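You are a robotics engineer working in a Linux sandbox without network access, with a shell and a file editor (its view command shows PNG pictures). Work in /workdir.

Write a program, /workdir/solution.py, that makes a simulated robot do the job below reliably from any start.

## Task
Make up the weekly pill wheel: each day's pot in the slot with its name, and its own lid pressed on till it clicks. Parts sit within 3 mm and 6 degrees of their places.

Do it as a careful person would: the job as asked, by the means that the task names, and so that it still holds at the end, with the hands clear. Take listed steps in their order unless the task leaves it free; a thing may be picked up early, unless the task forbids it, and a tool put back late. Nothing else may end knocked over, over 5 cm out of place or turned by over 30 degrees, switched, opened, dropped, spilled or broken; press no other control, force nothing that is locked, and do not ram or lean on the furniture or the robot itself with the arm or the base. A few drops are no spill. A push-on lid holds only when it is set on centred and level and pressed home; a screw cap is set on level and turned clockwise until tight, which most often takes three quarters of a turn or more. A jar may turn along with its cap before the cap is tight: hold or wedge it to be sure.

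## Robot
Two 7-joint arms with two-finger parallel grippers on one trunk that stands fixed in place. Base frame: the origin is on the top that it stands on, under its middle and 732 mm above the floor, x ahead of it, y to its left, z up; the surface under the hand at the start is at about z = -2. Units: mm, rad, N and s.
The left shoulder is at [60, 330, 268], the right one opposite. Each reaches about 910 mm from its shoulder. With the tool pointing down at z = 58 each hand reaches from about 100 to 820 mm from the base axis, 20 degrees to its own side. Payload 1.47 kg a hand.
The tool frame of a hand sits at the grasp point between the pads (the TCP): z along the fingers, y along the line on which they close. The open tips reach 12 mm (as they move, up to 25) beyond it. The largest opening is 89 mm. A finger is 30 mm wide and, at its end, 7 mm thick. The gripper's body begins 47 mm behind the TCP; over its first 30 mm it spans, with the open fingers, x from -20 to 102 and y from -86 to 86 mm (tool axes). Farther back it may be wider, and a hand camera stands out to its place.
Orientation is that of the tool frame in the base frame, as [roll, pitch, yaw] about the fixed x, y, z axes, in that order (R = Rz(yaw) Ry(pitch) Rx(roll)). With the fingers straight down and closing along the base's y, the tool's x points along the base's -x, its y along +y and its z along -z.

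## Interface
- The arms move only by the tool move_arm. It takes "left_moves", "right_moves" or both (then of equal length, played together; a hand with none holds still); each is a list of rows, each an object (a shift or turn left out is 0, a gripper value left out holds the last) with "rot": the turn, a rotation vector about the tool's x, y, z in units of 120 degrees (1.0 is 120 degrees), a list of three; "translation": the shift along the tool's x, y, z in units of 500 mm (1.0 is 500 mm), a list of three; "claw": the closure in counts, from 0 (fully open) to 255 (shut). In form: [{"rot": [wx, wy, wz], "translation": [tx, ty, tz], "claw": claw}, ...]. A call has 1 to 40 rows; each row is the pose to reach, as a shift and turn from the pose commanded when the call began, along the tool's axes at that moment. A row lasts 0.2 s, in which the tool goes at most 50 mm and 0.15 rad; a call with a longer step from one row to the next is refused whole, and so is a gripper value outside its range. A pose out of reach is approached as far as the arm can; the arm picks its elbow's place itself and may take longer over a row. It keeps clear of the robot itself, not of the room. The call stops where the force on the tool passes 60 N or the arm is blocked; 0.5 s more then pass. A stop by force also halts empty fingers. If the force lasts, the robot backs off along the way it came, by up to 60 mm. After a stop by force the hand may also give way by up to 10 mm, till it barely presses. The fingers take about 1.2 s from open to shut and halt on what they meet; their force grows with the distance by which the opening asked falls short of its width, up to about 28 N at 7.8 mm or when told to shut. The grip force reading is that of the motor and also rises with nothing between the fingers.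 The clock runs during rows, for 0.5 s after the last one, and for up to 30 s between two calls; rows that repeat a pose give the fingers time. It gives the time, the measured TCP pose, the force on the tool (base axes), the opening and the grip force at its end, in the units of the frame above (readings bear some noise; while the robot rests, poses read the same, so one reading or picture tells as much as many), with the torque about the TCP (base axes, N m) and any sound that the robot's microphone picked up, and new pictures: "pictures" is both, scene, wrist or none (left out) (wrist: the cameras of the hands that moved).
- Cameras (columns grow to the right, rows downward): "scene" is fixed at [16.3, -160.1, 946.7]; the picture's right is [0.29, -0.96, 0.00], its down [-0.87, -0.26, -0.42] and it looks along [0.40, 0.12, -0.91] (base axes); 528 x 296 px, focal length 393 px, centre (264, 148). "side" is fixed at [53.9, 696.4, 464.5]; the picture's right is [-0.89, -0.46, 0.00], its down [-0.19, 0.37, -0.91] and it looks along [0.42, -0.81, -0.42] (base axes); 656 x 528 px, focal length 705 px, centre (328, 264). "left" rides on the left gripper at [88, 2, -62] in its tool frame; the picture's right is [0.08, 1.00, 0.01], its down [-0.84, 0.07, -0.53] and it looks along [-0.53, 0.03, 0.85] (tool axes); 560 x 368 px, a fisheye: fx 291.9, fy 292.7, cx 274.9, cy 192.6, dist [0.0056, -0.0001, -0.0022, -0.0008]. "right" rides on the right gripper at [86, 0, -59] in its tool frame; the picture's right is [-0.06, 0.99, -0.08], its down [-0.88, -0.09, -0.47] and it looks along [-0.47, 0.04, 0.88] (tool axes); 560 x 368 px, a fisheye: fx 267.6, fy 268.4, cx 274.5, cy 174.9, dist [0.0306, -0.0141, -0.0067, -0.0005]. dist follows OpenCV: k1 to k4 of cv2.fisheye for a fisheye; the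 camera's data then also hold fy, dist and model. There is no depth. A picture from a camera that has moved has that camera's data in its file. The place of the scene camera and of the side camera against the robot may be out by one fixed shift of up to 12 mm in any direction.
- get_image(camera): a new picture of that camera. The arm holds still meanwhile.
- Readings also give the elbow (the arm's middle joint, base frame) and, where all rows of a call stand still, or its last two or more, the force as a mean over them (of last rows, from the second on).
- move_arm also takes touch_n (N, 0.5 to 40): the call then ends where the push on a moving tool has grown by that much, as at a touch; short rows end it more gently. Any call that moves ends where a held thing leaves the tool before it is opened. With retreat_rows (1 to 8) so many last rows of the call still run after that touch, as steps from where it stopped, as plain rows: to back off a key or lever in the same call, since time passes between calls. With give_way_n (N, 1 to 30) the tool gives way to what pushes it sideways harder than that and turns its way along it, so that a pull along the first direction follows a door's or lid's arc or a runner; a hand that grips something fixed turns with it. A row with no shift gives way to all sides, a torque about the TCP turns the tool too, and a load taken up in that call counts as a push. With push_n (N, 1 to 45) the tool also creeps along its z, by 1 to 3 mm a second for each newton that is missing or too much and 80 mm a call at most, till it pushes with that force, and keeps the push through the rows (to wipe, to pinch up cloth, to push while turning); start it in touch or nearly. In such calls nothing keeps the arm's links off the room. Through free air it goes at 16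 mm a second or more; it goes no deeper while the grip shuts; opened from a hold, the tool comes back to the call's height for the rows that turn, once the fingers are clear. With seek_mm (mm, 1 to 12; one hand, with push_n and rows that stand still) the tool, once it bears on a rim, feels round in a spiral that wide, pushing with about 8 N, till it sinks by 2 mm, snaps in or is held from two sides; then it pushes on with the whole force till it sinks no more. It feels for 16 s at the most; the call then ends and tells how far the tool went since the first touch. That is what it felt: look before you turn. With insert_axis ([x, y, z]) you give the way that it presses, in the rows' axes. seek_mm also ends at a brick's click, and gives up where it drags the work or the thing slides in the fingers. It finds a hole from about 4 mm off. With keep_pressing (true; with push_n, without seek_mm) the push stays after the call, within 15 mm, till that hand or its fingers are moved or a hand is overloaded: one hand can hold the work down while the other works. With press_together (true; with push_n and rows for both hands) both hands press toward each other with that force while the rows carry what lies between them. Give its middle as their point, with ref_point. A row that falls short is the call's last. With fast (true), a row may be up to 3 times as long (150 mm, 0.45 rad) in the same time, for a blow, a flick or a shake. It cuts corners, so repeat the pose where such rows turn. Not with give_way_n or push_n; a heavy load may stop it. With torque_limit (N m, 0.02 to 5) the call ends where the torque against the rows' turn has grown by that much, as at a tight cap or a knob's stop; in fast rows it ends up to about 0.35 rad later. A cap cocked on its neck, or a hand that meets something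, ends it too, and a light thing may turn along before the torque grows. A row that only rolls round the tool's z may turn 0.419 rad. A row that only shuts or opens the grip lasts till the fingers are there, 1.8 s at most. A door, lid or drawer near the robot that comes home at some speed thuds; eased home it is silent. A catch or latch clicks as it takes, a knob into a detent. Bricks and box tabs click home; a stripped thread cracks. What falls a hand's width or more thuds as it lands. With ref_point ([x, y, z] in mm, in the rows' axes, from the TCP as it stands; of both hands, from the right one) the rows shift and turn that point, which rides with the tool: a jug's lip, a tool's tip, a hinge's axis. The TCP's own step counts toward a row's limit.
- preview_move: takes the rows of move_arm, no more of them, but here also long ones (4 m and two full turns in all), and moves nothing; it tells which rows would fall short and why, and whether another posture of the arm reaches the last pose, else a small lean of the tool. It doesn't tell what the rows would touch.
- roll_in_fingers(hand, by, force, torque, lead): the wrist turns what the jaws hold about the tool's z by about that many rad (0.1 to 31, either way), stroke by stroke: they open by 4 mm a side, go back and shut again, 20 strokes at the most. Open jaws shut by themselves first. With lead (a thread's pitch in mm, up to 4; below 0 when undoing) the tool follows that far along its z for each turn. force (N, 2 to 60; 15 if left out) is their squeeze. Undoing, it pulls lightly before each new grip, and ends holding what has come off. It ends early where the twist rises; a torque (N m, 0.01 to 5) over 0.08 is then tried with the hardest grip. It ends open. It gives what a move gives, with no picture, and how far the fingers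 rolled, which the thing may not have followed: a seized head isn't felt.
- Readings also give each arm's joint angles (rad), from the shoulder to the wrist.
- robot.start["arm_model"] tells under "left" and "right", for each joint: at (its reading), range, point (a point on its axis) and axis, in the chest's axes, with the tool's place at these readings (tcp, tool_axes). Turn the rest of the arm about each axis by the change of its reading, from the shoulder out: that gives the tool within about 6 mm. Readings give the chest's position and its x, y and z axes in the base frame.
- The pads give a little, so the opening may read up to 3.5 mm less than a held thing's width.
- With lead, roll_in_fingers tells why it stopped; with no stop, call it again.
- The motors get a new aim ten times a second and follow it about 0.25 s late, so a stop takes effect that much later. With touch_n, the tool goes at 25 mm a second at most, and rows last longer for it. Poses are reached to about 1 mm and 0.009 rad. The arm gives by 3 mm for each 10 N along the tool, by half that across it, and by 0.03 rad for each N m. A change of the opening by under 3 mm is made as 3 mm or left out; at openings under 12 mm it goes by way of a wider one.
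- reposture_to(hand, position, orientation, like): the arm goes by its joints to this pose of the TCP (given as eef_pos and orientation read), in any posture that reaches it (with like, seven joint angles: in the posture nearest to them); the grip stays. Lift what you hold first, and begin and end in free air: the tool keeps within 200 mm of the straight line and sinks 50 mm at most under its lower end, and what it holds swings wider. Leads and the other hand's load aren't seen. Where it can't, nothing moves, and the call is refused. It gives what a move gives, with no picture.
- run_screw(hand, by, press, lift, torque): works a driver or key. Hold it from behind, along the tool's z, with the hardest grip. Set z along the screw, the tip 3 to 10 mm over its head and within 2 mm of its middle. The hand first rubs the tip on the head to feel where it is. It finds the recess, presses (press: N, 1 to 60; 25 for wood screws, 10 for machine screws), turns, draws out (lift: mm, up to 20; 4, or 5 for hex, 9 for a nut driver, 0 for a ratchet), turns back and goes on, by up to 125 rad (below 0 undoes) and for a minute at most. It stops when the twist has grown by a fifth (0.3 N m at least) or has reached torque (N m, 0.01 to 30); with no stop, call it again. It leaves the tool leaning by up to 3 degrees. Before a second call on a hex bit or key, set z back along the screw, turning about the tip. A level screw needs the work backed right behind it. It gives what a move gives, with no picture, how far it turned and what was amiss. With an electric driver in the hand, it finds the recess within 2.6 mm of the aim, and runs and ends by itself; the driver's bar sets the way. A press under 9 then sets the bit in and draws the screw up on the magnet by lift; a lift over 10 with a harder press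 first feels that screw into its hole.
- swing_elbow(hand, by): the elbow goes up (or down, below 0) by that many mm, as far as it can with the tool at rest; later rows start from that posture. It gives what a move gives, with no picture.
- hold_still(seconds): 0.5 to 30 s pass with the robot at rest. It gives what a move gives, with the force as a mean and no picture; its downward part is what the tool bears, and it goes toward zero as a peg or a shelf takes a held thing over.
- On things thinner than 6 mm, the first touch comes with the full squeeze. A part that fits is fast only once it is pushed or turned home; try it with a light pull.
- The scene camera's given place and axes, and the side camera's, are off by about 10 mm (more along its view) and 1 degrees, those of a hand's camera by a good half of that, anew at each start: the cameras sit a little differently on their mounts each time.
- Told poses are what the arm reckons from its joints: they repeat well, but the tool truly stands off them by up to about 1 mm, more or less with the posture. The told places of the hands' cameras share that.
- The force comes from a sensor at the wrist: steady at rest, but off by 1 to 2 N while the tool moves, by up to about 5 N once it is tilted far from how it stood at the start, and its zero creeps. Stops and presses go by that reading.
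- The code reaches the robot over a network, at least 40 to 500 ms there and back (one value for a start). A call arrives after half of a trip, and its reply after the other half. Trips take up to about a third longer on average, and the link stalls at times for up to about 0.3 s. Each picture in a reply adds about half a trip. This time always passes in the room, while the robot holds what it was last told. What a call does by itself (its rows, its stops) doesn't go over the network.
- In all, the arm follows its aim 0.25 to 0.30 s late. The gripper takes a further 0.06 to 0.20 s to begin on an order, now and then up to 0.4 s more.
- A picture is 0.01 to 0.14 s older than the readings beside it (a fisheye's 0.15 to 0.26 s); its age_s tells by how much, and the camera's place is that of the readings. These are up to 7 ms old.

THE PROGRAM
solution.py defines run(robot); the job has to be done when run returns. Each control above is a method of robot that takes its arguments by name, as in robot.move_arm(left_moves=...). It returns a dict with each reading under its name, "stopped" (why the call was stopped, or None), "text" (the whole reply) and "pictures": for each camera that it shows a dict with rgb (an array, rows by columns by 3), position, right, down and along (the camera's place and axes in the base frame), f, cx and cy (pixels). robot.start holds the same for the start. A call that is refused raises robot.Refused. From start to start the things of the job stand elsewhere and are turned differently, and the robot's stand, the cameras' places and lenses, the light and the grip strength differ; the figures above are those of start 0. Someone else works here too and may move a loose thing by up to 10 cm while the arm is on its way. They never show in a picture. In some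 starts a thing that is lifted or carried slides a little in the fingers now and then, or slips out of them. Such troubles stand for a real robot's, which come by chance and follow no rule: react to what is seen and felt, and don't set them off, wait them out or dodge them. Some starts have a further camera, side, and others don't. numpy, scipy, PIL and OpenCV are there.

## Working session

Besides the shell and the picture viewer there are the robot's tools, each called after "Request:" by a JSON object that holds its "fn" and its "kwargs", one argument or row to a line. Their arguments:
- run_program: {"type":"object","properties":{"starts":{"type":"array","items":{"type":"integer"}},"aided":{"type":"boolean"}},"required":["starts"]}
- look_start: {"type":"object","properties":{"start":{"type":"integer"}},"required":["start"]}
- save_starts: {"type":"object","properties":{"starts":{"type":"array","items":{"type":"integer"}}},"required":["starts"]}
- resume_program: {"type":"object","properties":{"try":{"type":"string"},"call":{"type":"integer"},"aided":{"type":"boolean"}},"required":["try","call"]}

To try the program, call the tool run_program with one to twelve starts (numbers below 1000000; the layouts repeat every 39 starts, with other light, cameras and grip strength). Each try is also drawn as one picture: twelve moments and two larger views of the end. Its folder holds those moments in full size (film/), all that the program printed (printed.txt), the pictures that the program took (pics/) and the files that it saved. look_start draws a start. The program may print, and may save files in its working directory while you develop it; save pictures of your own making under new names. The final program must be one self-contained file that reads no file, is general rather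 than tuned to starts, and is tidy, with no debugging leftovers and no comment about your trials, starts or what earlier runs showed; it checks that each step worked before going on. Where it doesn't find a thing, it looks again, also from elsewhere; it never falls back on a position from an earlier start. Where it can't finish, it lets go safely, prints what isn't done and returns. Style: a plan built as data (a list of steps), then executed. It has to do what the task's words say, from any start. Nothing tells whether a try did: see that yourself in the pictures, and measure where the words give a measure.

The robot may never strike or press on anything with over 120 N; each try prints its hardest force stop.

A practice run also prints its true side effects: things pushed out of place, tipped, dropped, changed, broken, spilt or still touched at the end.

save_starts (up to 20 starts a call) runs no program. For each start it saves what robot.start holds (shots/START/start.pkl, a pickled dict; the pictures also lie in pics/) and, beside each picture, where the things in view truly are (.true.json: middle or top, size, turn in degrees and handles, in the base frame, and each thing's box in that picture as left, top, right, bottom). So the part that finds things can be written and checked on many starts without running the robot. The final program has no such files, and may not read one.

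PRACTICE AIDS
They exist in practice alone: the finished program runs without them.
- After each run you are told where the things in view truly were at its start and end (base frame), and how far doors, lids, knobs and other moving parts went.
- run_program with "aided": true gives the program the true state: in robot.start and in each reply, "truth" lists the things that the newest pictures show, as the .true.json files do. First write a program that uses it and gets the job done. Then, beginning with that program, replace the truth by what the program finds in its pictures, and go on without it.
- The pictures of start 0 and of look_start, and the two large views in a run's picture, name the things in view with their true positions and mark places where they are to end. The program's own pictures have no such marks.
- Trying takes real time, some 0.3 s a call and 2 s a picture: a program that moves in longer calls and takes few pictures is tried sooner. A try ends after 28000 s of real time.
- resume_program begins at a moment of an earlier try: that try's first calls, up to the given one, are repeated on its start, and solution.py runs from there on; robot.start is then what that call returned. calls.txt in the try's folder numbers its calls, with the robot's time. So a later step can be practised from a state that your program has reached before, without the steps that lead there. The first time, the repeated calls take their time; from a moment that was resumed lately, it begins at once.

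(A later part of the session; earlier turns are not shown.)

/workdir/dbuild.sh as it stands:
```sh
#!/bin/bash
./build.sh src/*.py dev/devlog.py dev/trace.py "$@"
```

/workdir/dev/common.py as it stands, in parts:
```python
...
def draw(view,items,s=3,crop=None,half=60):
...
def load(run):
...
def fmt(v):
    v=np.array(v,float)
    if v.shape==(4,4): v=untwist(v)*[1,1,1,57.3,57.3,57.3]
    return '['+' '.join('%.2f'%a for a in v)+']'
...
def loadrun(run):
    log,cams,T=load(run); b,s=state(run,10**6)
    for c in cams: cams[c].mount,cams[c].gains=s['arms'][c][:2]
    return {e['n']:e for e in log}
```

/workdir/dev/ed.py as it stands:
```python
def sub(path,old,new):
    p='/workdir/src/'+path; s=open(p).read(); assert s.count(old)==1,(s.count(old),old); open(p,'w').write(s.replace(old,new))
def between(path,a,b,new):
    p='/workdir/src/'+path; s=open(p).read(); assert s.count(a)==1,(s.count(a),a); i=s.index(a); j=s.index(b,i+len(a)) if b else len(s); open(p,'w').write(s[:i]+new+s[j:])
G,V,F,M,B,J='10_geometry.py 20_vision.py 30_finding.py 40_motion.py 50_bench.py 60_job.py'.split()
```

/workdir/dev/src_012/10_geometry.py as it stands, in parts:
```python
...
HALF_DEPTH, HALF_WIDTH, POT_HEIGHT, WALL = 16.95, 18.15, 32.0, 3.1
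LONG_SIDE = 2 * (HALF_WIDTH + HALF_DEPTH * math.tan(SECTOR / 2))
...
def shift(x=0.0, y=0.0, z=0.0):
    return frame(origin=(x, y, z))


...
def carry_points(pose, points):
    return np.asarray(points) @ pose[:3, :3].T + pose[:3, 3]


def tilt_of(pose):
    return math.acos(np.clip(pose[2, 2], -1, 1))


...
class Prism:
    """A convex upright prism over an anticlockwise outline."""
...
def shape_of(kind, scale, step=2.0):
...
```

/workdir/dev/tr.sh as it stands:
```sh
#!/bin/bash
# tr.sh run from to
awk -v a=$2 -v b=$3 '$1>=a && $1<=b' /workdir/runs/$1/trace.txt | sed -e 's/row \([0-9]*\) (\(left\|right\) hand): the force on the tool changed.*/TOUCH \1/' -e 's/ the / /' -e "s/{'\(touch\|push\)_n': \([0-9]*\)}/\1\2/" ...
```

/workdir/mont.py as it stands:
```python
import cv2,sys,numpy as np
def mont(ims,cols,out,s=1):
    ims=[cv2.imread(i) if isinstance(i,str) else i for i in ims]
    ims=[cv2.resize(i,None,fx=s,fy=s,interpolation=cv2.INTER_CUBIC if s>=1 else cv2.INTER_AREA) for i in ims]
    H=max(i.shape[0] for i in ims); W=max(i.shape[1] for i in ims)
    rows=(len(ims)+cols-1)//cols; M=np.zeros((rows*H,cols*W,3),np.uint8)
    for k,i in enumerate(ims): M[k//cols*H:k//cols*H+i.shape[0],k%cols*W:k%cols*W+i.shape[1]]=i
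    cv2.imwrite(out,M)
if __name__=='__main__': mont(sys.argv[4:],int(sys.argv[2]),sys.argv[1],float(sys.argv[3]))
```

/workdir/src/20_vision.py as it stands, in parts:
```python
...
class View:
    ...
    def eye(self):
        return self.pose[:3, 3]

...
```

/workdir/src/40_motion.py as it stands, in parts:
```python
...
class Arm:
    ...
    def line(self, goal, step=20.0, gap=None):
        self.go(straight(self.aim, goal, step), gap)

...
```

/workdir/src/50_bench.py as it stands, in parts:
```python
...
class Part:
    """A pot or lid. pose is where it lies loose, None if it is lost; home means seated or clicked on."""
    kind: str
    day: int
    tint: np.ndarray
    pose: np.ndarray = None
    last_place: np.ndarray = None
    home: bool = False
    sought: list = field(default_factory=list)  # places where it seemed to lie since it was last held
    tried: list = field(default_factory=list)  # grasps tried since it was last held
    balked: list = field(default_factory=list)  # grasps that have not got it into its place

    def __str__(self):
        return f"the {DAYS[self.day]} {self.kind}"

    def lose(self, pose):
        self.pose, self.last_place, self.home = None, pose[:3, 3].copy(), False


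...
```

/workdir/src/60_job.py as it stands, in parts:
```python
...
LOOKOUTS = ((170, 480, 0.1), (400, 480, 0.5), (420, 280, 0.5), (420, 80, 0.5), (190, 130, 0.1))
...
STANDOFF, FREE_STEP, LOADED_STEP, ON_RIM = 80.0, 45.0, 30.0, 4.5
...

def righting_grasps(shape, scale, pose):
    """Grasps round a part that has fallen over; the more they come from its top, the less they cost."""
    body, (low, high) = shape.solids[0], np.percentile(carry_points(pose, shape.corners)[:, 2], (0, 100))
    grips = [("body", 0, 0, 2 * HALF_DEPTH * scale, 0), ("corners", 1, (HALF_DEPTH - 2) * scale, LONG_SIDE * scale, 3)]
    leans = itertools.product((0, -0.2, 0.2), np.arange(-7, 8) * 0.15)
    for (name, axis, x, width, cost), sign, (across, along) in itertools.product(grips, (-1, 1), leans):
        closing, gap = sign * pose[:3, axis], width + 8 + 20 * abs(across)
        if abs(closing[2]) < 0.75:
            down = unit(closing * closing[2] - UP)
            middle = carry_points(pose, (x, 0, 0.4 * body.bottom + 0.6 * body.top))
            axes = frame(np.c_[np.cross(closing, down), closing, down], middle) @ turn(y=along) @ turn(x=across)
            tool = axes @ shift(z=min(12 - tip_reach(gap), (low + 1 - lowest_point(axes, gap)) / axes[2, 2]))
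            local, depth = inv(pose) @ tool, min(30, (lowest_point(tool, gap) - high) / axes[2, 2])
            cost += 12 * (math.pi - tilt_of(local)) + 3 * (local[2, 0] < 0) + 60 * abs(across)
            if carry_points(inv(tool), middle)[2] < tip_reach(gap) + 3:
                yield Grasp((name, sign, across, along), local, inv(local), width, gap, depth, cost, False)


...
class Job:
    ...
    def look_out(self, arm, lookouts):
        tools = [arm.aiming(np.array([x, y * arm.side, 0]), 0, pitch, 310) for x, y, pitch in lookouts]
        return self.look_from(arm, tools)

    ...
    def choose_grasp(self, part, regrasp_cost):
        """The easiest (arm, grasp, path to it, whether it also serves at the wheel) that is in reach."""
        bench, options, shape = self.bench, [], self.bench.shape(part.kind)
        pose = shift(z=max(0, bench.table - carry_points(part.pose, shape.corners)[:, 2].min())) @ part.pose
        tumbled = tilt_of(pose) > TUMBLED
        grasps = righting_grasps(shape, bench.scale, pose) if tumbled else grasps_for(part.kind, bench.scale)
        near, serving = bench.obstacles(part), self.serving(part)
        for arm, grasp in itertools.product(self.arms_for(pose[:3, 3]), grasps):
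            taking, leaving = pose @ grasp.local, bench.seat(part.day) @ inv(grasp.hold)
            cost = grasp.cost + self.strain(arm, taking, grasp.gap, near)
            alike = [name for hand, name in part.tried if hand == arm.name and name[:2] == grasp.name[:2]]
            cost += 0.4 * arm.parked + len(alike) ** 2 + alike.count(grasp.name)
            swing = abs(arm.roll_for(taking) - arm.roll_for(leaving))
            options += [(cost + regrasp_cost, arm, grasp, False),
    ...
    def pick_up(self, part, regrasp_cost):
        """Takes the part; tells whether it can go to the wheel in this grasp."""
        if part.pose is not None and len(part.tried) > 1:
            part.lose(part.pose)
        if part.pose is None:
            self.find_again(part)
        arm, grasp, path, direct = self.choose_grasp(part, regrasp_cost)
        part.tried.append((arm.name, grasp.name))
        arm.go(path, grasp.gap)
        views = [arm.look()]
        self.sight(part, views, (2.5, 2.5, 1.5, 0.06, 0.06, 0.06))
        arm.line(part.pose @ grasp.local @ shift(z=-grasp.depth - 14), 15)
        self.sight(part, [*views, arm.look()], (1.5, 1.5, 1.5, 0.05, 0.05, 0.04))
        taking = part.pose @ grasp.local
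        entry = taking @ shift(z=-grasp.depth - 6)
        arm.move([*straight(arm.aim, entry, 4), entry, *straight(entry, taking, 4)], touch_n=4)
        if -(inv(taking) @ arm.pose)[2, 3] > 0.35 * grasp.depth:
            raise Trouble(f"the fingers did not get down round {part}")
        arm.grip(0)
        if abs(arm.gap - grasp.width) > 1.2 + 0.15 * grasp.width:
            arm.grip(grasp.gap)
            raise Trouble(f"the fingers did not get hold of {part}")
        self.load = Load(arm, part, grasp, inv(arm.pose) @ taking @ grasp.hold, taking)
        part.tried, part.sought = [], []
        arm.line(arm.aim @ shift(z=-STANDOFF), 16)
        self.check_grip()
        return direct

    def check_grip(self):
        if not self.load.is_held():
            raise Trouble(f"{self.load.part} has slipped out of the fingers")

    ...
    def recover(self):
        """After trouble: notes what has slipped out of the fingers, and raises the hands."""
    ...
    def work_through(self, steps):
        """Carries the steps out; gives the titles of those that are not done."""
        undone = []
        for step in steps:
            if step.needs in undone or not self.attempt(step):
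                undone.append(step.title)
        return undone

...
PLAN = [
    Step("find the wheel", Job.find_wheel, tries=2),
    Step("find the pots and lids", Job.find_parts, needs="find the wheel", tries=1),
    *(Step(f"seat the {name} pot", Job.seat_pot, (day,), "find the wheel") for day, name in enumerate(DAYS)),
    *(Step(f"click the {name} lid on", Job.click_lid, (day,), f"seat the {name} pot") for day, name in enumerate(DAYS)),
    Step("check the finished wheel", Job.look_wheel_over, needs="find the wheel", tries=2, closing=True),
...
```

```bash
cd /workdir/dev && cat > e14.py <<'E'
from ed import *
between(J,'def righting_grasps(','    leans = itertools.product((0, -0.2, 0.2)','''def righting_grasps(kind, scale, pose):
    """Grasps round a part that has fallen over; the more they come from its top, the less they cost."""
    shape = shape_of(kind, scale)
    body, (low, high) = shape.solids[0], np.percentile(carry_points(pose, shape.corners)[:, 2], (0, 100))
    grips = [("body", 0, 0, 2 * HALF_DEPTH * scale, 0), ("corners", 1, (HALF_DEPTH - 2) * scale, LONG_SIDE * scale, 3)]
    if kind == "pot" and pose[2, 0] < -0.8:
        grips.append(("rim and base", 2, -12, body.top - body.bottom, -8))
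''')
sub(J,'''            cost += 12 * (math.pi - tilt_of(local)) + 3 * (local[2, 0] < 0) + 60 * abs(across)
''','''            cost += 13 * (math.pi - tilt_of(local)) + 3 * (local[2, 0] < -0.1) + 60 * abs(across) + abs(along)
''')
sub(J,'righting_grasps(shape, bench.scale, pose)','righting_grasps(part.kind, bench.scale, pose)')
sub(J,'''        part.tried, part.sought = [], []
        arm.line(arm.aim @ shift(z=-STANDOFF), 16)
        self.check_grip()
''','''        part.sought.clear()
        arm.line(arm.aim @ shift(z=-STANDOFF), 16)
        self.check_grip()
        part.tried.clear()
''')
sub(B,"# grasps tried since it was last held","# grasps tried since it was last lifted")
E
python e14.py && cat > mkres.py <<'E'
import sys,pickle,base64
run,n=sys.argv[1],int(sys.argv[2]); body=open(sys.argv[3]).read()
S=pickle.load(open('/workdir/runs/%s/states.pkl'%run,'rb')); k=max(k for k in S if k<=n)
open('/workdir/dev/x_res.py','w').write('''
def restore(robot):
    import base64
    s=pickle.loads(base64.b64decode(%r)); job=Job(robot); b=job.bench
    b.wheel,b.scale=s['wheel'],s['scale']; b.fixtures=[(p,[Prism(*x) for x in S]) for p,S in s['fix']]
    for k,v in s['parts'].items(): vars(b.parts[k]).update(v)
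    for a in job.arms:
        a.camera.mount,a.camera.gains,_,a.calibrated,a.parked=s['arms'][a.name]; a.camera.screens=(b.fixtures[-1],)
    return job
'''%base64.b64encode(S[k])+body)
print(k)
E
cat > b1.py <<'E'
def resume(robot):
    job=restore(robot); job.recover()
    job.bench.views=[v for a in job.arms[::-1] for v in job.look_out(a,LOOKOUTS)]
    print(job.work_through([PLAN[5],PLAN[6]]))
E
python mkres.py 022_start170 161 b1.py; cd ..; ./dbuild.sh dev/x_res.py; cat > dev/t41.py <<'E'
exec(open('/workdir/dev/common.py').read())
pose=pickle.load(open('dev/p170.pkl','rb'))
for g in sorted(righting_grasps('pot',0.93,pose),key=lambda g:g.cost)[:14]: print(g.name,round(g.cost,1),g.width,g.gap,g.depth,fmt(g.local))
E
python dev/t41.py
```

```text
161
('rim and base', -1, 0, np.float64(0.0)) 12.4 29.016000000000002 37.016000000000005 16.268381635917706 [-24.22 0.01 -11.61 -69.27 69.31 -69.31]
('rim and base', 1, 0, np.float64(0.0)) 12.4 29.016000000000002 37.016000000000005 16.268381635917706 [-24.22 0.01 -11.61 69.30 69.26 69.26]
('rim and base', -1, 0, np.float64(-0.15)) 12.6 29.016000000000002 37.016000000000005 18.517944645380727 [-24.08 -1.82 -11.61 -73.12 62.94 -62.94]
('rim and base', -1, 0, np.float64(0.15)) 12.6 29.016000000000002 37.016000000000005 18.517944645380727 [-24.08 1.83 -11.61 -64.99 75.59 -75.59]
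('rim and base', 1, 0, np.float64(-0.15)) 12.6 29.016000000000002 37.016000000000005 18.517944645380727 [-24.08 1.83 -11.61 73.15 62.89 62.89]
('rim and base', 1, 0, np.float64(0.15)) 12.6 29.016000000000002 37.016000000000005 18.517944645380727 [-24.08 -1.82 -11.61 65.02 75.54 75.54]
('rim and base', -1, 0, np.float64(-0.3)) 12.7 29.016000000000002 37.016000000000005 21.0397324545417 [-23.67 -3.60 -11.61 -76.56 56.49 -56.49]
('rim and base', -1, 0, np.float64(0.3)) 12.7 29.016000000000002 37.016000000000005 21.0397324545417 [-23.67 3.62 -11.61 -60.26 81.77 -81.77]
('rim and base', 1, 0, np.float64(-0.3)) 12.7 29.016000000000002 37.016000000000005 21.0397324545417 [-23.67 3.62 -11.61 76.58 56.44 56.44]
('rim and base', 1, 0, np.float64(0.3)) 12.7 29.016000000000002 37.016000000000005 21.0397324545417 [-23.67 -3.60 -11.61 60.30 81.72 81.72]
('rim and base', -1, 0, np.float64(-0.44999999999999996)) 12.9 29.016000000000002 37.016000000000005 23.913710588302088 [-23.00 -5.31 -11.61 -79.58 49.97 -49.97]
('rim and base', -1, 0, np.float64(0.44999999999999996)) 12.9 29.016000000000002 37.016000000000005 23.913710588302088 [-23.00 5.32 -11.61 -55.08 87.83 -87.83]
('rim and base', 1, 0, np.float64(-0.44999999999999996)) 12.9 29.016000000000002 37.016000000000005 23.913710588302088 [-23.00 5.32 -11.61 79.61 49.92 49.92]
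('rim and base', 1, 0, np.float64(0.44999999999999996)) 12.9 29.016000000000002 37.016000000000005 23.913710588302088 [-23.00 -5.31 -11.61 55.12 87.79 87.79]
```

Request:
{"fn": "resume_program", "kwargs": {
  "try": "022_start170",
  "call": 161
}}

```text
start 170: the program ran to its end; ended at 1130 s after 691 calls; force stops 0; side effects: none; picture: runs/023_start170/film.png
truly, at the start (base frame, mm): pill wheel base middle [373.0, -109.0, 9.0], turned -109.0 degrees; monday pot middle [417.0, 210.0, 14.0], turned -24.0 degrees; tuesday pot middle [216.0, 61.0, 10.0], turned 42.0 degrees; wednesday pot middle [326.0, 91.0, 14.0], turned -30.0 degrees; thursday pot middle [395.0, -418.0, 14.0], turned 132.0 degrees; friday pot middle [163.0, 138.0, 8.0], turned 168.0 degrees; saturday pot middle [524.0, 205.0, 8.0], turned -93.0 degrees; sunday pot middle [298.0, -268.0, 14.0], turned -96.0 degrees; monday lid middle [481.0, 32.0, 9.0], turned 146.0 degrees; tuesday lid middle [404.0, 85.0, 9.0], turned 72.0 degrees; wednesday lid middle [192.0, -261.0, 6.0], turned 150.0 degrees; thursday lid middle [452.0, -338.0, 8.0], turned 111.0 degrees; friday lid middle [422.0, -251.0, 9.0], turned 158.0 degrees; saturday lid middle [234.0, -431.0, 5.0], turned 88.0 degrees; sunday lid middle [358.0, -273.0, 9.0], turned -88.0 degrees; grey lid board middle [324.0, -320.0, -4.0], turned -95.0 degrees
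truly, at the end (base frame, mm): pill wheel base middle [373.0, -109.0, 9.0], turned -109.0 degrees; monday pot middle [335.0, -97.0, 30.0], turned -109.0 degrees; tuesday pot middle [360.0, -71.0, 30.0], turned -160.0 degrees; wednesday pot middle [394.0, -74.0, 30.0], turned 148.0 degrees; thursday pot middle [413.0, -104.0, 30.0], turned 97.0 degrees; friday pot middle [401.0, -138.0, 30.0], turned 45.0 degrees; saturday pot middle [524.0, 205.0, 8.0], turned -93.0 degrees; sunday pot middle [298.0, -268.0, 14.0], turned -96.0 degrees; monday lid middle [481.0, 32.0, 9.0], turned 146.0 degrees; tuesday lid middle [404.0, 85.0, 9.0], turned 72.0 degrees; wednesday lid middle [192.0, -261.0, 6.0], turned 150.0 degrees; thursday lid middle [452.0, -338.0, 8.0], turned 111.0 degrees; friday lid middle [422.0, -251.0, 9.0], turned 158.0 degrees; saturday lid middle [234.0, -431.0, 5.0], turned 88.0 degrees; sunday lid middle [358.0, -273.0, 9.0], turned -88.0 degrees; pill wheel leaflet middle [608.0, -120.0, 131.0], turned -95.0 degrees
322 Trying to seat the Thursday pot: the Thursday pot cannot be found
442 Trying to seat the Thursday pot: the Thursday pot cannot be found
647 Trying to seat the Thursday pot: the fingers did not get down round the Thursday pot
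675 Trying to seat the Friday pot: the fingers did not get down round the Friday pot
691 []
```

```bash
cd /workdir && dev/tr.sh 023_start170 0 700 170 | grep -v "noreach" | head -130
```

```text
34 279 ===== seat Thursday pot real 31
40 284  search Thursday pot 2 [('431 -385 13 89', np.float64(0.5))]
46 289  search Thursday pot 2 [('409 -405 13 90', np.float64(0.59))]
47 289  grasp right ('rim and base', 1, 0, np.float64(0.0)) False [409.41 -405.18 13.05] tilt 90
49 293  fit Thursday pot [-2.12 0.65 -0.09 0.26 0.82 -0.53] 0.78 99
51 294  fit Thursday pot [0.50 0.00 0.21 -0.38 -0.28 0.36] 0.74 198
51 294  fit Thursday pot [-0.25 0.34 0.11 0.02 -0.05 -0.13] 0.73 99
52 297  move r 10 touch4 [0.20 1.09 0.52] F [-0.10 0.10 0.10] gap 36.9   
53 298  move r 1  [0.34 0.67 0.22] F [1.00 0.40 1.30] gap 29.4   
54 300  set aside
55 300  fit Thursday pot [0.47 0.20 0.00 0.08 -0.04 -0.01] 0.33 78
55 300  fit Thursday pot [-2.48 0.05 2.73 0.64 0.11 0.02] 0.46 82
56 300  set down 190 -123 28 30 lean 60
58 310  move r 20 touch3 [0.93 1.24 -1.54] F [0.20 0.30 0.40] gap 29.4  TOUCH 21
59 311  move r 1  [0.68 1.96 -0.80] F [0.20 -2.90 6.10] gap 35.6   
60 314  move r 9  [0.55 -16.27 8.51] F [-0.10 0.20 0.10] gap 36.9   
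62 317  move r 14  [-2.57 1.03 -0.10] F [0.10 0.30 0.10] gap 0.0   
63 318  move r 1  [-0.78 -0.43 -0.30] F [-0.10 0.20 0.10] gap 0.0   
69 326  search Thursday pot 2 []
86 341  search Thursday pot 5 [('68 -51 23 6', np.float64(0.3))]
88 348  twisted right [ 1.1 -1.6 -0.6  2.2 -0.8  2.3  1.1]
89 350  posture right True [ 0.2 -0.9 -0.6  2.3 -0.4  1.7  0.4]
91 351  move r 1  [-0.05 0.28 0.10] F [-0.10 0.10 0.00] gap 0.0   
97 359  search Thursday pot 2 []
112 370  search Thursday pot 5 [('190 -155 7 87', np.float64(0.58))]
118 382  search Thursday pot 2 [('194 -153 8 90', np.float64(0.39))]
121 387  grasp right ('rim and base', 1, 0, np.float64(0.0)) False [193.79 -153.20 8.19] tilt 90
123 390  fit Thursday pot [-1.94 0.96 -0.55 1.65 -0.04 -1.65] 0.81 99
125 392  fit Thursday pot [0.73 0.15 0.03 0.22 0.06 -0.13] 0.74 198
125 392  fit Thursday pot [0.03 0.17 0.05 -0.03 -0.04 -0.03] 0.78 99
126 395  move r 10 touch4 [0.08 0.34 0.37] F [0.00 0.20 0.20] gap 36.9   
127 397  move r 1  [0.07 0.44 0.27] F [0.00 0.20 0.40] gap 29.4   
128 399  set aside
129 399  fit Thursday pot [0.49 -0.23 0.01 0.04 -0.01 0.02] 0.29 78
129 399  fit Thursday pot [-2.05 -0.60 -0.00 0.04 -0.08 0.07] 0.34 80
130 399  set down 190 -123 28 30 lean 60
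132 407  move r 20 touch3 [0.03 1.31 -1.26] F [-0.10 -0.10 1.40] gap 29.4  TOUCH 21
133 408  move r 1  [0.29 2.35 -0.32] F [0.30 -3.10 6.30] gap 35.6   
142 422  search Thursday pot 2 []
159 438  search Thursday pot 5 []
176 455  search Thursday pot 5 [('189 -155 7 87', np.float64(0.58))]
182 466  search Thursday pot 2 [('193 -153 8 90', np.float64(0.45))]
185 472  grasp right ('rim and base', 1, 0, np.float64(0.0)) False [193.00 -152.97 8.17] tilt 90
187 474  fit Thursday pot [-1.55 1.46 -1.03 0.41 0.15 -1.06] 0.80 99
189 476  fit Thursday pot [0.63 -0.27 0.35 -0.31 -0.68 0.38] 0.74 198
189 476  fit Thursday pot [-0.14 0.11 0.14 0.22 0.16 -0.26] 0.77 99
190 479  move r 10 touch4 [0.09 0.44 -0.81] F [-0.10 0.20 0.00] gap 36.9   
191 480  move r 1  [0.10 0.34 -0.70] F [-0.10 0.20 -0.10] gap 29.4   
192 482  set aside
193 482  fit Thursday pot [0.46 -0.00 -0.00 0.09 -0.02 0.02] 0.33 79
193 482  fit Thursday pot [-2.43 -0.24 2.80 0.71 0.13 0.04] 0.67 83
194 482  set down 190 -123 28 30 lean 60
196 491  move r 20 touch3 [0.31 2.14 -1.24] F [-0.30 0.50 1.00] gap 29.4  TOUCH 21
197 492  move r 1  [0.58 2.17 0.17] F [-0.10 -2.10 4.30] gap 36.0   
206 505  search Thursday pot 2 []
223 522  search Thursday pot 5 [('186 -107 -10 179', np.float64(0.57))]
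225 530  twisted right [ 1.1 -1.6 -0.6  2.2 -0.8  2.3  1.1]
226 532  posture right True [ 0.2 -0.9 -0.6  2.3 -0.4  1.7  0.4]
228 532  move r 1  [-0.14 -0.03 -0.10] F [-0.10 0.40 0.10] gap 0.0   
234 539  search Thursday pot 2 []
249 552  search Thursday pot 5 [('183 -110 -10 179', np.float64(0.57))]
255 563  search Thursday pot 2 []
281 586  search Thursday pot 8 [('188 -106 -7 179', np.float64(0.58))]
283 599  twisted right [ 1.2 -1.6 -0.6  2.2 -0.8  2.4  1.1]
284 601  posture right True [ 0.2 -0.9 -0.6  2.3 -0.4  1.7  0.4]
286 602  move r 1  [0.05 -0.28 0.10] F [-0.10 0.30 -0.10] gap 0.0   
292 609  search Thursday pot 2 []
316 631  search Thursday pot 8 [('186 -106 -7 180', np.float64(0.51))]
322 644  search Thursday pot 2 []
322 644 PRINT Trying to seat Thursday pot: the Thursday pot cannot be found
329 651  search Thursday pot 2 []
346 668  search Thursday pot 5 [('186 -106 -10 178', np.float64(0.58))]
354 684  search Thursday pot 2 []
369 698  search Thursday pot 5 [('183 -111 -10 179', np.float64(0.57))]
375 708  search Thursday pot 2 []
401 734  search Thursday pot 8 [('188 -107 -8 180', np.float64(0.57))]
403 747  twisted right [ 1.2 -1.6 -0.6  2.2 -0.8  2.4  1.1]
404 749  posture right True [ 0.2 -0.9 -0.6  2.3 -0.4  1.7  0.4]
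406 750  move r 1  [-0.33 -0.13 -0.20] F [-0.10 0.10 0.00] gap 0.0   
412 757  search Thursday pot 2 []
436 779  search Thursday pot 8 [('185 -106 -9 179', np.float64(0.5))]
442 790  search Thursday pot 2 []
442 790 PRINT Trying to seat Thursday pot: the Thursday pot cannot be found
449 798  search Thursday pot 2 []
466 814  search Thursday pot 5 [('185 -107 -10 179', np.float64(0.56))]
474 830  search Thursday pot 2 []
489 844  search Thursday pot 5 [('183 -111 -10 179', np.float64(0.57))]
495 854  search Thursday pot 2 [('188 -108 -6 180', np.float64(0.31))]
521 879  search Thursday pot 8 [('188 -107 -8 180', np.float64(0.6))]
523 890  twisted right [ 1.2 -1.6 -0.6  2.2 -0.8  2.3  1.1]
524 892  posture right True [ 0.2 -0.9 -0.6  2.3 -0.4  1.7  0.4]
526 893  move r 1  [-0.11 -0.17 -0.10] F [-0.40 0.30 -0.10] gap 0.0   
532 900  search Thursday pot 2 []
556 921  search Thursday pot 8 [('185 -106 -8 179', np.float64(0.49))]
562 931  search Thursday pot 2 []
566 937  grasp right ('body', 1, 0, np.float64(0.75)) False [187.62 -108.28 -6.44] tilt 180
568 940  fit Thursday pot [-1.24 0.10 0.76 0.10 0.29 -0.46] 0.59 119
570 942  fit Thursday pot [0.25 -0.35 0.72 -0.19 0.11 -0.05] 0.63 220
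570 942  fit Thursday pot [0.40 -0.76 -0.05 1.67 0.67 -0.14] 0.84 101
571 946  move r 14 touch4 [0.75 -0.16 -0.28] F [-0.30 0.20 -0.20] gap 38.8   
572 947  move r 1  [0.87 -0.18 -0.56] F [-0.10 0.40 1.10] gap 31.6   
573 949  set aside
574 949  fit Thursday pot [0.01 0.09 -0.24 0.02 0.00 0.12] 0.85 47
574 949  fit Thursday pot [0.03 0.10 -3.20 0.05 0.01 0.12] 0.85 47
575 949  set down 157 -137 16 97 lean 40
577 960  move r 20 touch3 [-3.68 0.39 -4.18] F [0.10 0.20 0.30] gap 31.6  TOUCH 19
578 961  move r 1  [-0.53 0.29 -0.47] F [-0.20 0.10 -0.10] gap 39.7   
587 975  search Thursday pot 2 [('151 -106 12 88', np.float64(0.4))]
593 982  search Thursday pot 2 [('154 -135 9 90', np.float64(0.46))]
597 987  grasp left ('body', -1, 0, np.float64(0.0)) False [154.37 -134.54 9.16] tilt 90
599 992  fit Thursday pot [-0.28 -2.19 -0.01 0.23 -1.37 -1.07] 0.60 178
601 994  fit Thursday pot [0.14 1.10 0.34 -0.03 -0.28 0.53] 0.55 356
601 994  fit Thursday pot [0.11 0.18 -0.16 -0.13 0.05 -0.04] 0.53 178
602 997  move l 12 touch4 [0.09 -0.48 0.11] F [0.30 -0.50 0.30] gap 38.8   
603 998  move l 1  [0.08 -0.53 0.02] F [0.20 -0.60 0.50] gap 31.6   
604 1000  set aside
605 1000  fit Thursday pot [0.36 0.50 -0.25 -0.42 -0.46 -0.01] 0.53 125
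605 1000  fit Thursday pot [1.69 3.29 -0.23 -0.54 -0.35 -0.12] 0.53 125
606 1000  set down 317 94 28 20 lean 69
608 1009  move l 20 touch3 [11.82 -0.12 -4.28] F [0.20 -0.40 0.30] gap 31.6  TOUCH 16
609 1011  move l 1  [0.76 -0.19 0.02] F [0.20 -0.20 -0.40] gap 39.7   
616 1018  search Thursday pot 2 []
618 1024  twisted left [-1.8 -0.3  0.7  1.9 -2.9 -1.4  2.7]
619 1029  posture left True [-0.8 -0.7 -0.   2.3 -0.   1.5 -0.2]
621 1030  move l 1  [-0.57 -0.76 -0.10] F [0.60 -0.40 0.50] gap 0.0   
636 1039  search Thursday pot 5 [('315 107 25 1', np.float64(0.69))]
638 1043  twisted right [ 1.2 -1.6 -0.6  2.2 -0.8  2.3  1.1]
639 1045  posture right True [ 0.2 -0.9 -0.6  2.3 -0.4  1.7  0.4]
641 1046  move r 1  [-0.06 -0.44 -0.20] F [-0.10 0.00 0.00] gap 0.0   
642 1046  grasp left ('wall', 1, 0, 0) True [314.96 107.03 24.91] tilt 1
```

```bash
cd /workdir && dev/tr.sh 022_start170 269 355 170
```

```text
269 396  move r 5  [-0.05 0.18 40.30] F [-0.20 0.50 -0.10] gap 2.5  row 3 (right hand): held thing left the tool; the commanded pose is now the measured  
269 396 PRINT Trying to seat Thursday pot: the arm was stopped: stopped in row 3 (right hand): the held thing left the tool; the commanded pose is now the measured one
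269 396 ===== seat Friday pot real 813
270 398  move r 1  [-1.20 -0.20 0.68] F [0.00 0.30 -0.10] gap 56.7   
274 403  noreach l left hand would fall short: row 29, 30, 31 (row 29: joint 1 at its end (1 is at shoulder); short by 7.0 mm and 0.035 rad; another posture of the arm re
275 403  grasp left ('wall', 0, 0, 0) True [162.24 140.44 21.49] tilt 3
277 410  fit Friday pot [-2.60 0.15 1.10 -1.53 -2.25 -2.08] 0.76 178
279 412  fit Friday pot [-0.25 0.21 0.74 0.20 -0.57 0.03] 0.72 335
279 412  fit Friday pot [-0.12 -0.13 -0.08 0.15 -0.01 -0.25] 0.72 158
280 414  move l 8 touch4 [-0.45 -1.06 -12.87] F [0.00 -0.40 1.60] gap 5.9  TOUCH 7
280 414 PRINT Trying to seat Friday pot: the fingers did not get down round the Friday pot
282 416  grasp left ('wall', 1, 0, 0) True [161.40 137.77 23.46] tilt 0
284 422  fit Friday pot [0.90 -2.34 0.73 0.67 0.43 0.17] 0.78 178
286 424  fit Friday pot [0.00 -0.01 0.27 -0.02 -0.20 -0.05] 0.79 335
286 424  fit Friday pot [-0.06 0.29 -0.26 0.10 0.07 0.11] 0.81 157
287 427  move l 8 touch4 [-0.18 0.80 -0.31] F [0.00 -0.50 0.10] gap 5.9   
288 428  move l 1  [-0.17 0.86 -0.30] F [0.10 -0.40 0.20] gap 2.8   
292 434  fit Friday pot [-0.75 -0.78 -0.85 -0.08 -0.05 -0.24] 0.75 118
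292 434  fit Friday pot [-0.80 -0.42 1.80 -0.21 0.25 -0.20] 0.75 118
292 434  wheel 1.1 [372.32 -108.23 16.04 0.00 0.00 160.51]
293 438  move l 18 touch4 [0.67 -0.30 -6.45] F [0.50 -0.20 0.90] gap 2.8  TOUCH 17
293 438  left 0.5
294 440  move l 1  [0.84 0.55 -0.00] F [-0.20 -0.10 0.10] gap 6.8   
296 442  wheel 0.8 [372.42 -108.99 16.39 0.00 0.00 160.50]
296 442  fit Friday pot [3.07 0.22 0.21 -0.43 -2.59 -0.92] 0.24 178
304 453  fit Friday pot [3.41 0.10 -3.87 0.18 2.15 0.57] 0.00 388
304 453 PRINT Trying to seat Friday pot: the Friday pot does not sit in its slot
310 457  search Friday pot 2 [('415 -107 50 18', np.float64(0.67))]
311 457  grasp right ('wall', 0, 0, 0) True [415.31 -107.30 50.18] tilt 18
313 461  fit Friday pot [-0.26 -0.08 -0.04 0.51 1.14 -0.02] 0.79 142
315 462  fit Friday pot [-0.14 0.17 0.33 0.19 -0.07 0.30] 0.79 248
315 462  fit Friday pot [-0.05 0.11 0.12 0.04 -0.03 0.07] 0.82 105
316 465  move r 8 touch4 [0.26 0.48 -0.46] F [-0.10 0.20 0.10] gap 5.9   
317 467  move r 1  [0.28 0.51 -0.37] F [0.00 0.20 0.10] gap 2.8   
321 471  fit Friday pot [0.11 -0.08 0.41 -0.35 -0.05 -0.42] 0.81 117
321 471  fit Friday pot [0.10 -0.09 3.42 -0.62 -0.12 -0.43] 0.84 117
321 471  wheel 0.6 [373.13 -108.81 14.30 0.00 0.00 160.84]
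322 476  move r 19 touch4 [1.18 0.37 -6.28] F [-0.20 0.30 0.30] gap 2.8  TOUCH 18
322 476  left 0.3
323 477  move r 1  [0.19 -0.17 -1.10] F [-0.10 0.30 0.00] gap 5.6   
325 479  wheel 0.0 [373.17 -108.64 14.03 0.00 0.00 161.01]
325 479  fit Friday pot [0.33 0.51 -0.67 -0.95 -0.77 0.38] 0.64 178
325 479 ===== seat Saturday pot real 943
327 483  twisted right [ 1.8  0.8 -2.8  2.3  0.2  1.6 -0.5]
328 486  posture right True [ 0.2 -0.9 -0.6  2.3 -0.4  1.7  0.4]
330 488  move r 1  [0.66 -0.45 0.90] F [-0.20 0.20 -0.30] gap 0.0   
331 488  grasp left ('wall', 0, 0, 0) True [524.74 203.86 23.83] tilt 1
332 492  move l 17  [2.63 0.65 -0.98] F [0.20 -0.20 0.20] gap 5.9   
333 493  move l 1  [0.27 1.06 -0.64] F [0.10 -0.40 0.10] gap 5.9   
334 493  fit Saturday pot [0.65 0.05 -0.19 0.46 1.04 0.85] 0.69 178
336 495  fit Saturday pot [0.07 0.00 0.17 0.09 -0.21 0.23] 0.69 334
336 495  fit Saturday pot [0.01 -0.12 -0.05 0.03 -0.04 0.05] 0.69 156
337 497  move l 9 touch4 [0.84 -0.75 -12.46] F [-0.10 -0.10 1.30] gap 5.9  TOUCH 8
337 497 PRINT Trying to seat Saturday pot: the fingers did not get down round the Saturday pot
339 500  grasp left ('wall', 1, 0, 0) True [524.02 203.88 23.81] tilt 0
341 506  fit Saturday pot [0.44 -1.87 -0.22 0.72 0.02 0.29] 0.71 178
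343 507  fit Saturday pot [-0.18 -0.24 0.60 0.30 0.79 -0.02] 0.62 334
343 507  fit Saturday pot [-0.43 0.33 -0.26 -0.24 -0.34 0.46] 0.68 156
344 510  move l 8 touch4 [-0.45 -0.43 -0.68] F [-0.10 -0.40 0.20] gap 5.9   
345 511  move l 1  [-0.35 -0.44 -0.58] F [0.00 -0.40 0.10] gap 2.8   
349 521  fit Saturday pot [0.46 -0.01 -0.41 -0.27 0.09 -0.22] 0.67 117
349 521  fit Saturday pot [0.40 0.19 2.35 -0.48 0.27 -0.09] 0.68 117
349 521  wheel 0.9 [372.54 -108.39 16.07 0.00 0.00 160.54]
350 525  move l 18 touch4 [0.44 -0.52 -5.95] F [0.10 -0.30 0.60] gap 2.8  TOUCH 18
350 525  left -0.1
351 527  move l 1  [0.88 0.36 -1.01] F [0.00 -0.50 0.00] gap 5.6   
353 529  wheel 0.5 [372.08 -108.72 16.30 0.00 0.00 160.45]
353 529  fit Saturday pot [-0.17 -0.15 -0.93 0.66 0.34 0.19] 0.51 178
353 529 ===== seat Sunday pot real 1017
```

```bash
cd /workdir && grep -c "did not get down" runs/01[89]*/trace.txt runs/02[12]*/trace.txt | grep -v ":0"; grep calib runs/022*/trace.txt | cut -c1-170; cat > dev/t42.py <<'E'
exec(open('/workdir/dev/common.py').read())
run='023_start170'
L=loadrun(run)
ims=[cv2.resize(draw(L[n]['view'],[],1),None,fx=.9,fy=.9) for n in (66,69,115,118,231,234,613,616)]
cv2.imwrite('v/b170.png',np.vstack([np.hstack(ims[i:i+2]) for i in (0,2,4,6)]))
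for n in (66,69,115,118,231,234,613,616): print(n,L[n]['cam'],L[n]['view'].eye.round())
E
OMP_NUM_THREADS=1 python dev/t42.py; cat src/30_finding.py
```

```text
runs/018_start102/trace.txt:1
runs/018_start108/trace.txt:1
runs/018_start113/trace.txt:1
runs/019_start123/trace.txt:4
runs/021_start158/trace.txt:1
runs/021_start162/trace.txt:3
runs/022_start168/trace.txt:1
runs/022_start170/trace.txt:2
runs/022_start164/trace.txt:55 68  calib left [-2.74 2.05 0.93 -0.39 -0.13 0.33] 0.9324597327739467 [382.31 112.47 15.78 0.00 0.00 162.05]
runs/022_start164/trace.txt:75 97  calib right [0.76 0.76 13.58 -0.11 -0.33 -0.24] 0.9334202471727411 [382.32 111.88 15.56 0.00 0.00 162.07]
runs/022_start165/trace.txt:58 71  calib right [-0.24 -5.43 7.73 -0.53 0.14 0.26] 0.9278825992588783 [327.99 -150.36 16.96 0.00 0.00 167.22]
runs/022_start165/trace.txt:78 99  calib left [-0.51 0.57 -5.85 0.06 0.08 0.33] 0.9279694297471122 [327.93 -150.40 15.91 0.00 0.00 167.18]
runs/022_start166/trace.txt:55 66  calib left [-2.09 0.15 2.78 -0.02 0.20 -0.16] 1.0069836338702185 [359.40 81.75 21.40 0.00 0.00 163.82]
runs/022_start166/trace.txt:75 94  calib right [1.34 -4.25 -2.50 -0.27 -0.27 0.17] 1.005048300707178 [359.11 81.81 22.31 0.00 0.00 164.05]
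runs/022_start167/trace.txt:54 76  calib left [1.97 1.15 6.95 0.38 0.13 0.23] 0.9699323575750007 [381.96 79.29 22.44 0.00 0.00 156.75]
runs/022_start167/trace.txt:74 110  calib right [3.63 4.97 6.17 0.08 0.08 -0.15] 0.9697833905554676 [382.06 79.15 21.98 0.00 0.00 156.60]
runs/022_start168/trace.txt:55 70  calib left [-7.47 -1.33 -4.13 0.21 -0.25 0.62] 0.9681378676781902 [433.75 258.66 19.86 0.00 0.00 151.88]
runs/022_start168/trace.txt:75 101  calib right [-1.76 2.46 2.63 0.43 0.06 1.03] 0.9666983129977921 [432.98 258.71 21.49 0.00 0.00 152.52]
runs/022_start169/trace.txt:55 78  calib left [-4.27 -5.50 3.07 0.20 0.02 0.51] 1.0615878244564259 [327.45 47.47 25.04 0.00 0.00 173.02]
runs/022_start169/trace.txt:75 111  calib right [-0.34 1.89 -4.40 -0.03 -0.22 -0.10] 1.0590880826717393 [326.94 47.20 26.23 0.00 0.00 173.05]
runs/022_start170/trace.txt:57 67  calib right [0.26 -5.26 5.94 0.38 0.07 0.74] 0.9272683771140412 [373.32 -108.73 14.51 0.00 0.00 160.95]
runs/022_start170/trace.txt:77 96  calib left [-2.70 2.22 -3.81 -0.66 0.04 0.08] 0.9286306553512662 [372.67 -108.59 16.09 0.00 0.00 160.59]
runs/022_start171/trace.txt:56 80  calib left [4.74 1.62 5.89 -0.15 0.26 0.05] 0.9310451319529487 [362.21 46.35 17.59 -0.00 -0.00 -175.07]
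runs/022_start171/trace.txt:76 112  calib right [0.73 0.94 11.55 -0.26 -0.23 0.08] 0.9305003481268642 [361.87 45.70 17.65 -0.00 -0.00 -174.92]
runs/022_start172/trace.txt:78 102  calib right [0.37 1.09 -3.89 -0.71 0.51 0.30] 1.0297999296562799 [282.56 -0.22 25.00 0.00 0.00 0.77]
runs/022_start172/trace.txt:78 102  calib right [0.37 1.09 -3.89 -0.71 0.51 0.30] 1.0297999296562799 [282.56 -0.22 25.00 0.00 0.00 0.77]
runs/022_start172/trace.txt:101 134  calib left [0.31 0.35 4.89 -0.22 -0.36 0.35] 1.0306986678689638 [282.73 -0.07 25.35 0.00 0.00 0.71]
runs/022_start173/trace.txt:56 70  calib left [-0.90 -0.10 8.73 0.04 -0.61 -0.25] 0.9272569934790654 [338.69 16.65 14.83 0.00 0.00 167.56]
runs/022_start173/trace.txt:76 99  calib right [-7.10 0.30 -5.39 -0.28 0.04 0.00] 0.9250118869572188 [339.51 16.58 14.85 0.00 0.00 167.49]
runs/022_start174/trace.txt:55 85  calib left [-4.84 -6.34 -0.85 0.43 -0.42 -0.23] 0.9634553243810382 [320.67 159.02 23.01 0.00 0.00 -89.88]
runs/022_start174/trace.txt:75 120  calib right [6.33 0.75 3.95 -0.28 0.43 0.31] 0.9626722221566405 [320.21 158.14 23.23 0.00 0.00 -89.97]
runs/022_start175/trace.txt:58 69  calib right [0.44 -3.18 -0.54 0.24 -0.27 0.52] 1.019473568424153 [385.54 -35.09 17.79 0.00 0.00 85.76]
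runs/022_start175/trace.txt:78 98  calib left [4.75 3.05 3.89 0.07 -0.13 -0.07] 1.0195668838775305 [385.19 -35.08 16.72 0.00 0.00 85.89]
66 left [ 128. -119.  266.]
69 left [252. -62. 261.]
115 left [ 144. -147.  203.]
118 left [ 235. -105.  200.]
231 left [ 138. -107.  187.]
234 left [236. -62. 182.]
613 left [276.  33. 265.]
616 left [369. 166. 261.]
# ----------------------------------------------------------------------------------- finding things

TABLE_TOP = ((-120, 750), (-650, 780))
WORK_RADIUS = 520  # how far from the wheel a part may lie
LEAFLET_WIDTH, LEAFLET_HEIGHT, WALL_BEHIND = 425, 285, 150
TUMBLED = 0.8  # the tilt from which a part counts as fallen over


def find_leaflet(views, wheel, table):
    """The card that leans behind the wheel, found as the plane on which the views agree, and the wall behind it."""
    across, up = np.meshgrid(np.arange(-420, 421, 5.0), np.arange(10, 150, 5.0))

    def agreement(pose, lean):
        points = carry_points(pose, np.dstack([up * math.sin(lean), across, up * math.cos(lean)]))
        total, squares, count = 0, 0, 0
        for view in views:
            pixels = view.project(points)
            grey, valid = np.log(view.colours(pixels).mean(-1) + 12), view.shows(pixels)
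            grey = np.tanh(8 * (cv2.GaussianBlur(grey, (0, 0), 0.8) - cv2.GaussianBlur(grey, (0, 0), 2.5))) * valid
            total, squares, count = total + grey, squares + grey ** 2, count + valid
        return (total ** 2 - squares) / (count * (count - 1) + 2)

    def merit(plane):
        return agreement(foot(*plane[:2]), plane[2]).mean()

    def foot(distance, yaw):
        return shift(wheel[0, 3] + distance, wheel[1, 3], table) @ turn(z=yaw)

    best = max(itertools.product(range(90, 400, 10), np.arange(-6, 7) * 0.07, [0.5]), key=merit)
    best = max((np.add(best, np.multiply(k, (4, 0.025, 0.06))) for k in itertools.product((-1, 0, 1), repeat=3)),
               key=merit)
    pose, lean = foot(*best[:2]), best[2]
    printed, marks = agreement(pose, lean)[7:].mean(0), across[0]
    gain, width = np.cumsum(printed - 0.15 * np.percentile(printed, 85)), marks - marks[:, None]
    spans = np.where(abs(width - LEAFLET_WIDTH) < 45, gain - gain[:, None], -math.inf)
    right, left = marks[list(np.unravel_index(spans.argmax(), spans.shape))]
    card = Prism([(0, 0), (200, 0), (LEAFLET_HEIGHT * math.tan(lean), LEAFLET_HEIGHT)], -left - 5, -right - 5)
    return pose @ turn(x=math.pi / 2), [card, box(WALL_BEHIND, 2000, -2000, 2000, -2000, 2000)]


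def blobs(views, area, level, tint=None):
    """Places where something colourful of a part's size stands out on this level, the plainest first."""
    total, weights = 0, 0.15
    for view in views:
        rgb, valid, places = from_above(view, area, level + 18, 3.0)
        look = (appearance(rgb) * (0.4, 1, 1)).astype(np.float32)
        ground = cv2.medianBlur(np.clip(look * 70 + (0, 128, 128), 0, 255).astype(np.uint8), 31)
        odd = np.tanh(4 * norm(look - (ground - np.float32((0, 128, 128))) / 70, axis=2))
        if tint is not None:
            odd *= np.exp(-(wrap(np.arctan2(look[..., 2], look[..., 1]) - azimuth(tint)) / 0.45) ** 4)
        valid[valid] = view.unblocked(places[valid])
        weight = valid * unit(view.eye - places)[..., 2] ** 4
        total, weights = total + weight * odd * np.clip(norm(look[..., 1:], axis=2) * 6 - 0.5, 0, 1), weights + weight
    response = cv2.GaussianBlur(total / weights, (0, 0), 3.0) - 0.5 * cv2.GaussianBlur(total / weights, (0, 0), 8.0)
    peaks = (response == ndimage.maximum_filter(response, 11)) & (response > 0.08)
    return places[peaks][np.argsort(-response[peaks])]


@lru_cache(maxsize=None)
def tumbled_stances(kind):
    """The turns that lay a part on each of the other faces that it can rest on."""
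    shape = shape_of(kind, 1.0)
    faces, stances = np.unique(ConvexHull(shape.corners).equations.round(4), axis=0), []
    middles = shape.solids[0].corners.mean(0) + (-2 * UP, 2 * UP)
    for *normal, offset in faces:
        feet = middles - np.outer(middles @ normal + offset, normal)
        stance = turn(y=math.acos(-normal[2])) @ turn(z=-azimuth(normal))
        if (feet @ faces[:, :3].T + faces[:, 3]).max() < 0.02 and tilt_of(stance) > 1.3:
            stances.append(stance)
    return stances


def best_views(views, point, count):
    """The views that show the most of a thing at this point."""
    def worth(view):
        near = point + 18 * np.array([*itertools.product((-1, 0, 1), (-1, 0, 1), (0,))])
        seen = (view.shows(view.project(near)) & view.unblocked(near)).mean()
        return seen ** 2 * min(view.pixels_per_mm(point), 1.3) * unit(view.eye - point)[2]

    ranked = sorted(((worth(view), i) for i, view in enumerate(views)), reverse=True)
    return [views[i] for value, i in ranked[:count] if value > 0.4 * ranked[0][0]]


def rough_poses(shape, stances, views, place, level, tint, others):
    """For each way of standing and each turn, the best shift about this place: (merit, pose), best first."""
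    shifts = np.array([*itertools.product(range(-14, 15, 2), range(-14, 15, 2), (0, 6))], float)
    normals = np.array([(math.cos(a), math.sin(a)) for a in np.arange(16) * math.pi / 8], np.float32)
    tables = []
    for view in views:
        zoom = max(1.0, view.pixels_per_mm(place))
        corner = view.project(place) - 60 * zoom
        look = appearance(view.colours(corner + zoom * np.dstack(np.meshgrid(range(121), range(121)))))
        look = cv2.GaussianBlur(np.dstack([look, unlikeness(look, tint)]).astype(np.float32), (0, 0), 0.9)
        change = np.moveaxis(3.5 * np.stack(np.gradient(look, axis=(1, 0)), -1) @ normals.T, -1, 0)
        size = norm(change[..., :3], axis=-1)
        aligned = (size / (size.max(0) + 1e-6)) ** 6
        kinds = np.stack([0.7 * size, np.maximum(-1.3 * change[..., 3], 0.25 * size), np.maximum(-change[..., 0], 0)])
        tables.append((view, corner, zoom, aligned * kinds ** 2 / (kinds ** 2 + 0.16 ** 2)))
    found = []
    for stance, yaw in itertools.product(stances, np.arange(30) * math.pi / 15):
        corners = carry_points(stance, shape.corners)
        middle = (corners.min(0) + corners.max(0)) / 2
        pose = shift(*place[:2], level) @ turn(z=yaw) @ shift(*-middle[:2], -corners[:, 2].min()) @ stance
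        merit, weight = np.zeros(len(shifts)), 10.0
        for view, corner, zoom, evidence in tables:
            drawn = sketch(view, shape, pose, others)
            if drawn is not None:
                spots = (drawn.pixels[..., None] + drawn.flow @ shifts.T - corner[:, None]) / zoom
                columns, rows = np.clip(spots + 0.5, 0, 120).astype(int).swapaxes(0, 1)
                kind = np.where(drawn.crease, 0, np.where(drawn.outline, 1, 2))
                way = np.round(np.arctan2(drawn.across[:, 1], drawn.across[:, 0]) * 8 / math.pi + 8 * drawn.outline)
                trust = np.where(drawn.crease, 0.5, 1.0)
                merit += trust @ evidence[kind[:, None], way.astype(int)[:, None] % 16, rows, columns]
                weight += trust.sum()
        found.append((merit.max() / weight, shift(*shifts[merit.argmax()]) @ pose))
    return sorted(found, key=lambda entry: -entry[0])


@dataclass
class Sighting:
    kind: str
    pose: np.ndarray
    support: float
    tint: np.ndarray


def tint_at(views, points, others=()):
    """The typical colour of the points; a sheen pales a colour, so the richer samples count."""
    samples = [np.zeros((1, 2))]
    for view in views:
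        pixels = view.project(points)
        samples.append(chroma(view.colours(pixels))[view.shows(pixels) & view.unblocked(points, others)])
    samples = np.vstack(samples)
    richness = norm(samples, axis=1)
    return np.median(samples[richness >= np.percentile(richness, 40)], axis=0)


def tinted_share(views, shape, pose, tint, others):
    """How much of the shape, at this pose, shows the tint."""
    middle, samples = shape.solids[0].corners.mean(0), [False]
    points = carry_points(pose, middle + 0.85 * (shape.points - middle))
    for view in best_views(views, pose[:3, 3], 4):
        pixels = view.project(points)
        alike = unlikeness(appearance(view.colours(pixels)), tint) < 0.4 * norm(tint)
        samples.extend(alike[view.shows(pixels) & view.unblocked(points, others)])
    return np.mean(samples)


def sight_part(views, place, level, scale, stances, tint=None, others=()):
    """The pot or lid that best explains what is seen at this place, if any."""
    views, fits = best_views(views, place, 4), []
    if tint is None:
        tint = tint_at(views, place + np.array([*itertools.product(range(-12, 13, 3), range(-12, 13, 3), (0,))]))
    for kind, ways in stances.items():
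        rough = rough_poses(shape_of(kind, scale, 4.0), ways, views[:2], place, level, tint, others)
        for merit, pose in rough[:3 + len(ways)]:
            if merit > 0.22:
                fit = fit_shape(shape_of(kind, scale), pose, (3, 3, 3, 0.15, 0.15, 0.12), views, tint, others=others)
                fits.append((fit.support * fit.count / (fit.count + 15), kind, fit.pose))
    if not fits:
        return None
    support, kind, pose = max(fits, key=lambda entry: entry[0])
    return Sighting(kind, pose, support, tint_at(views, carry_points(pose, shape_of(kind, scale).skin), others))
```

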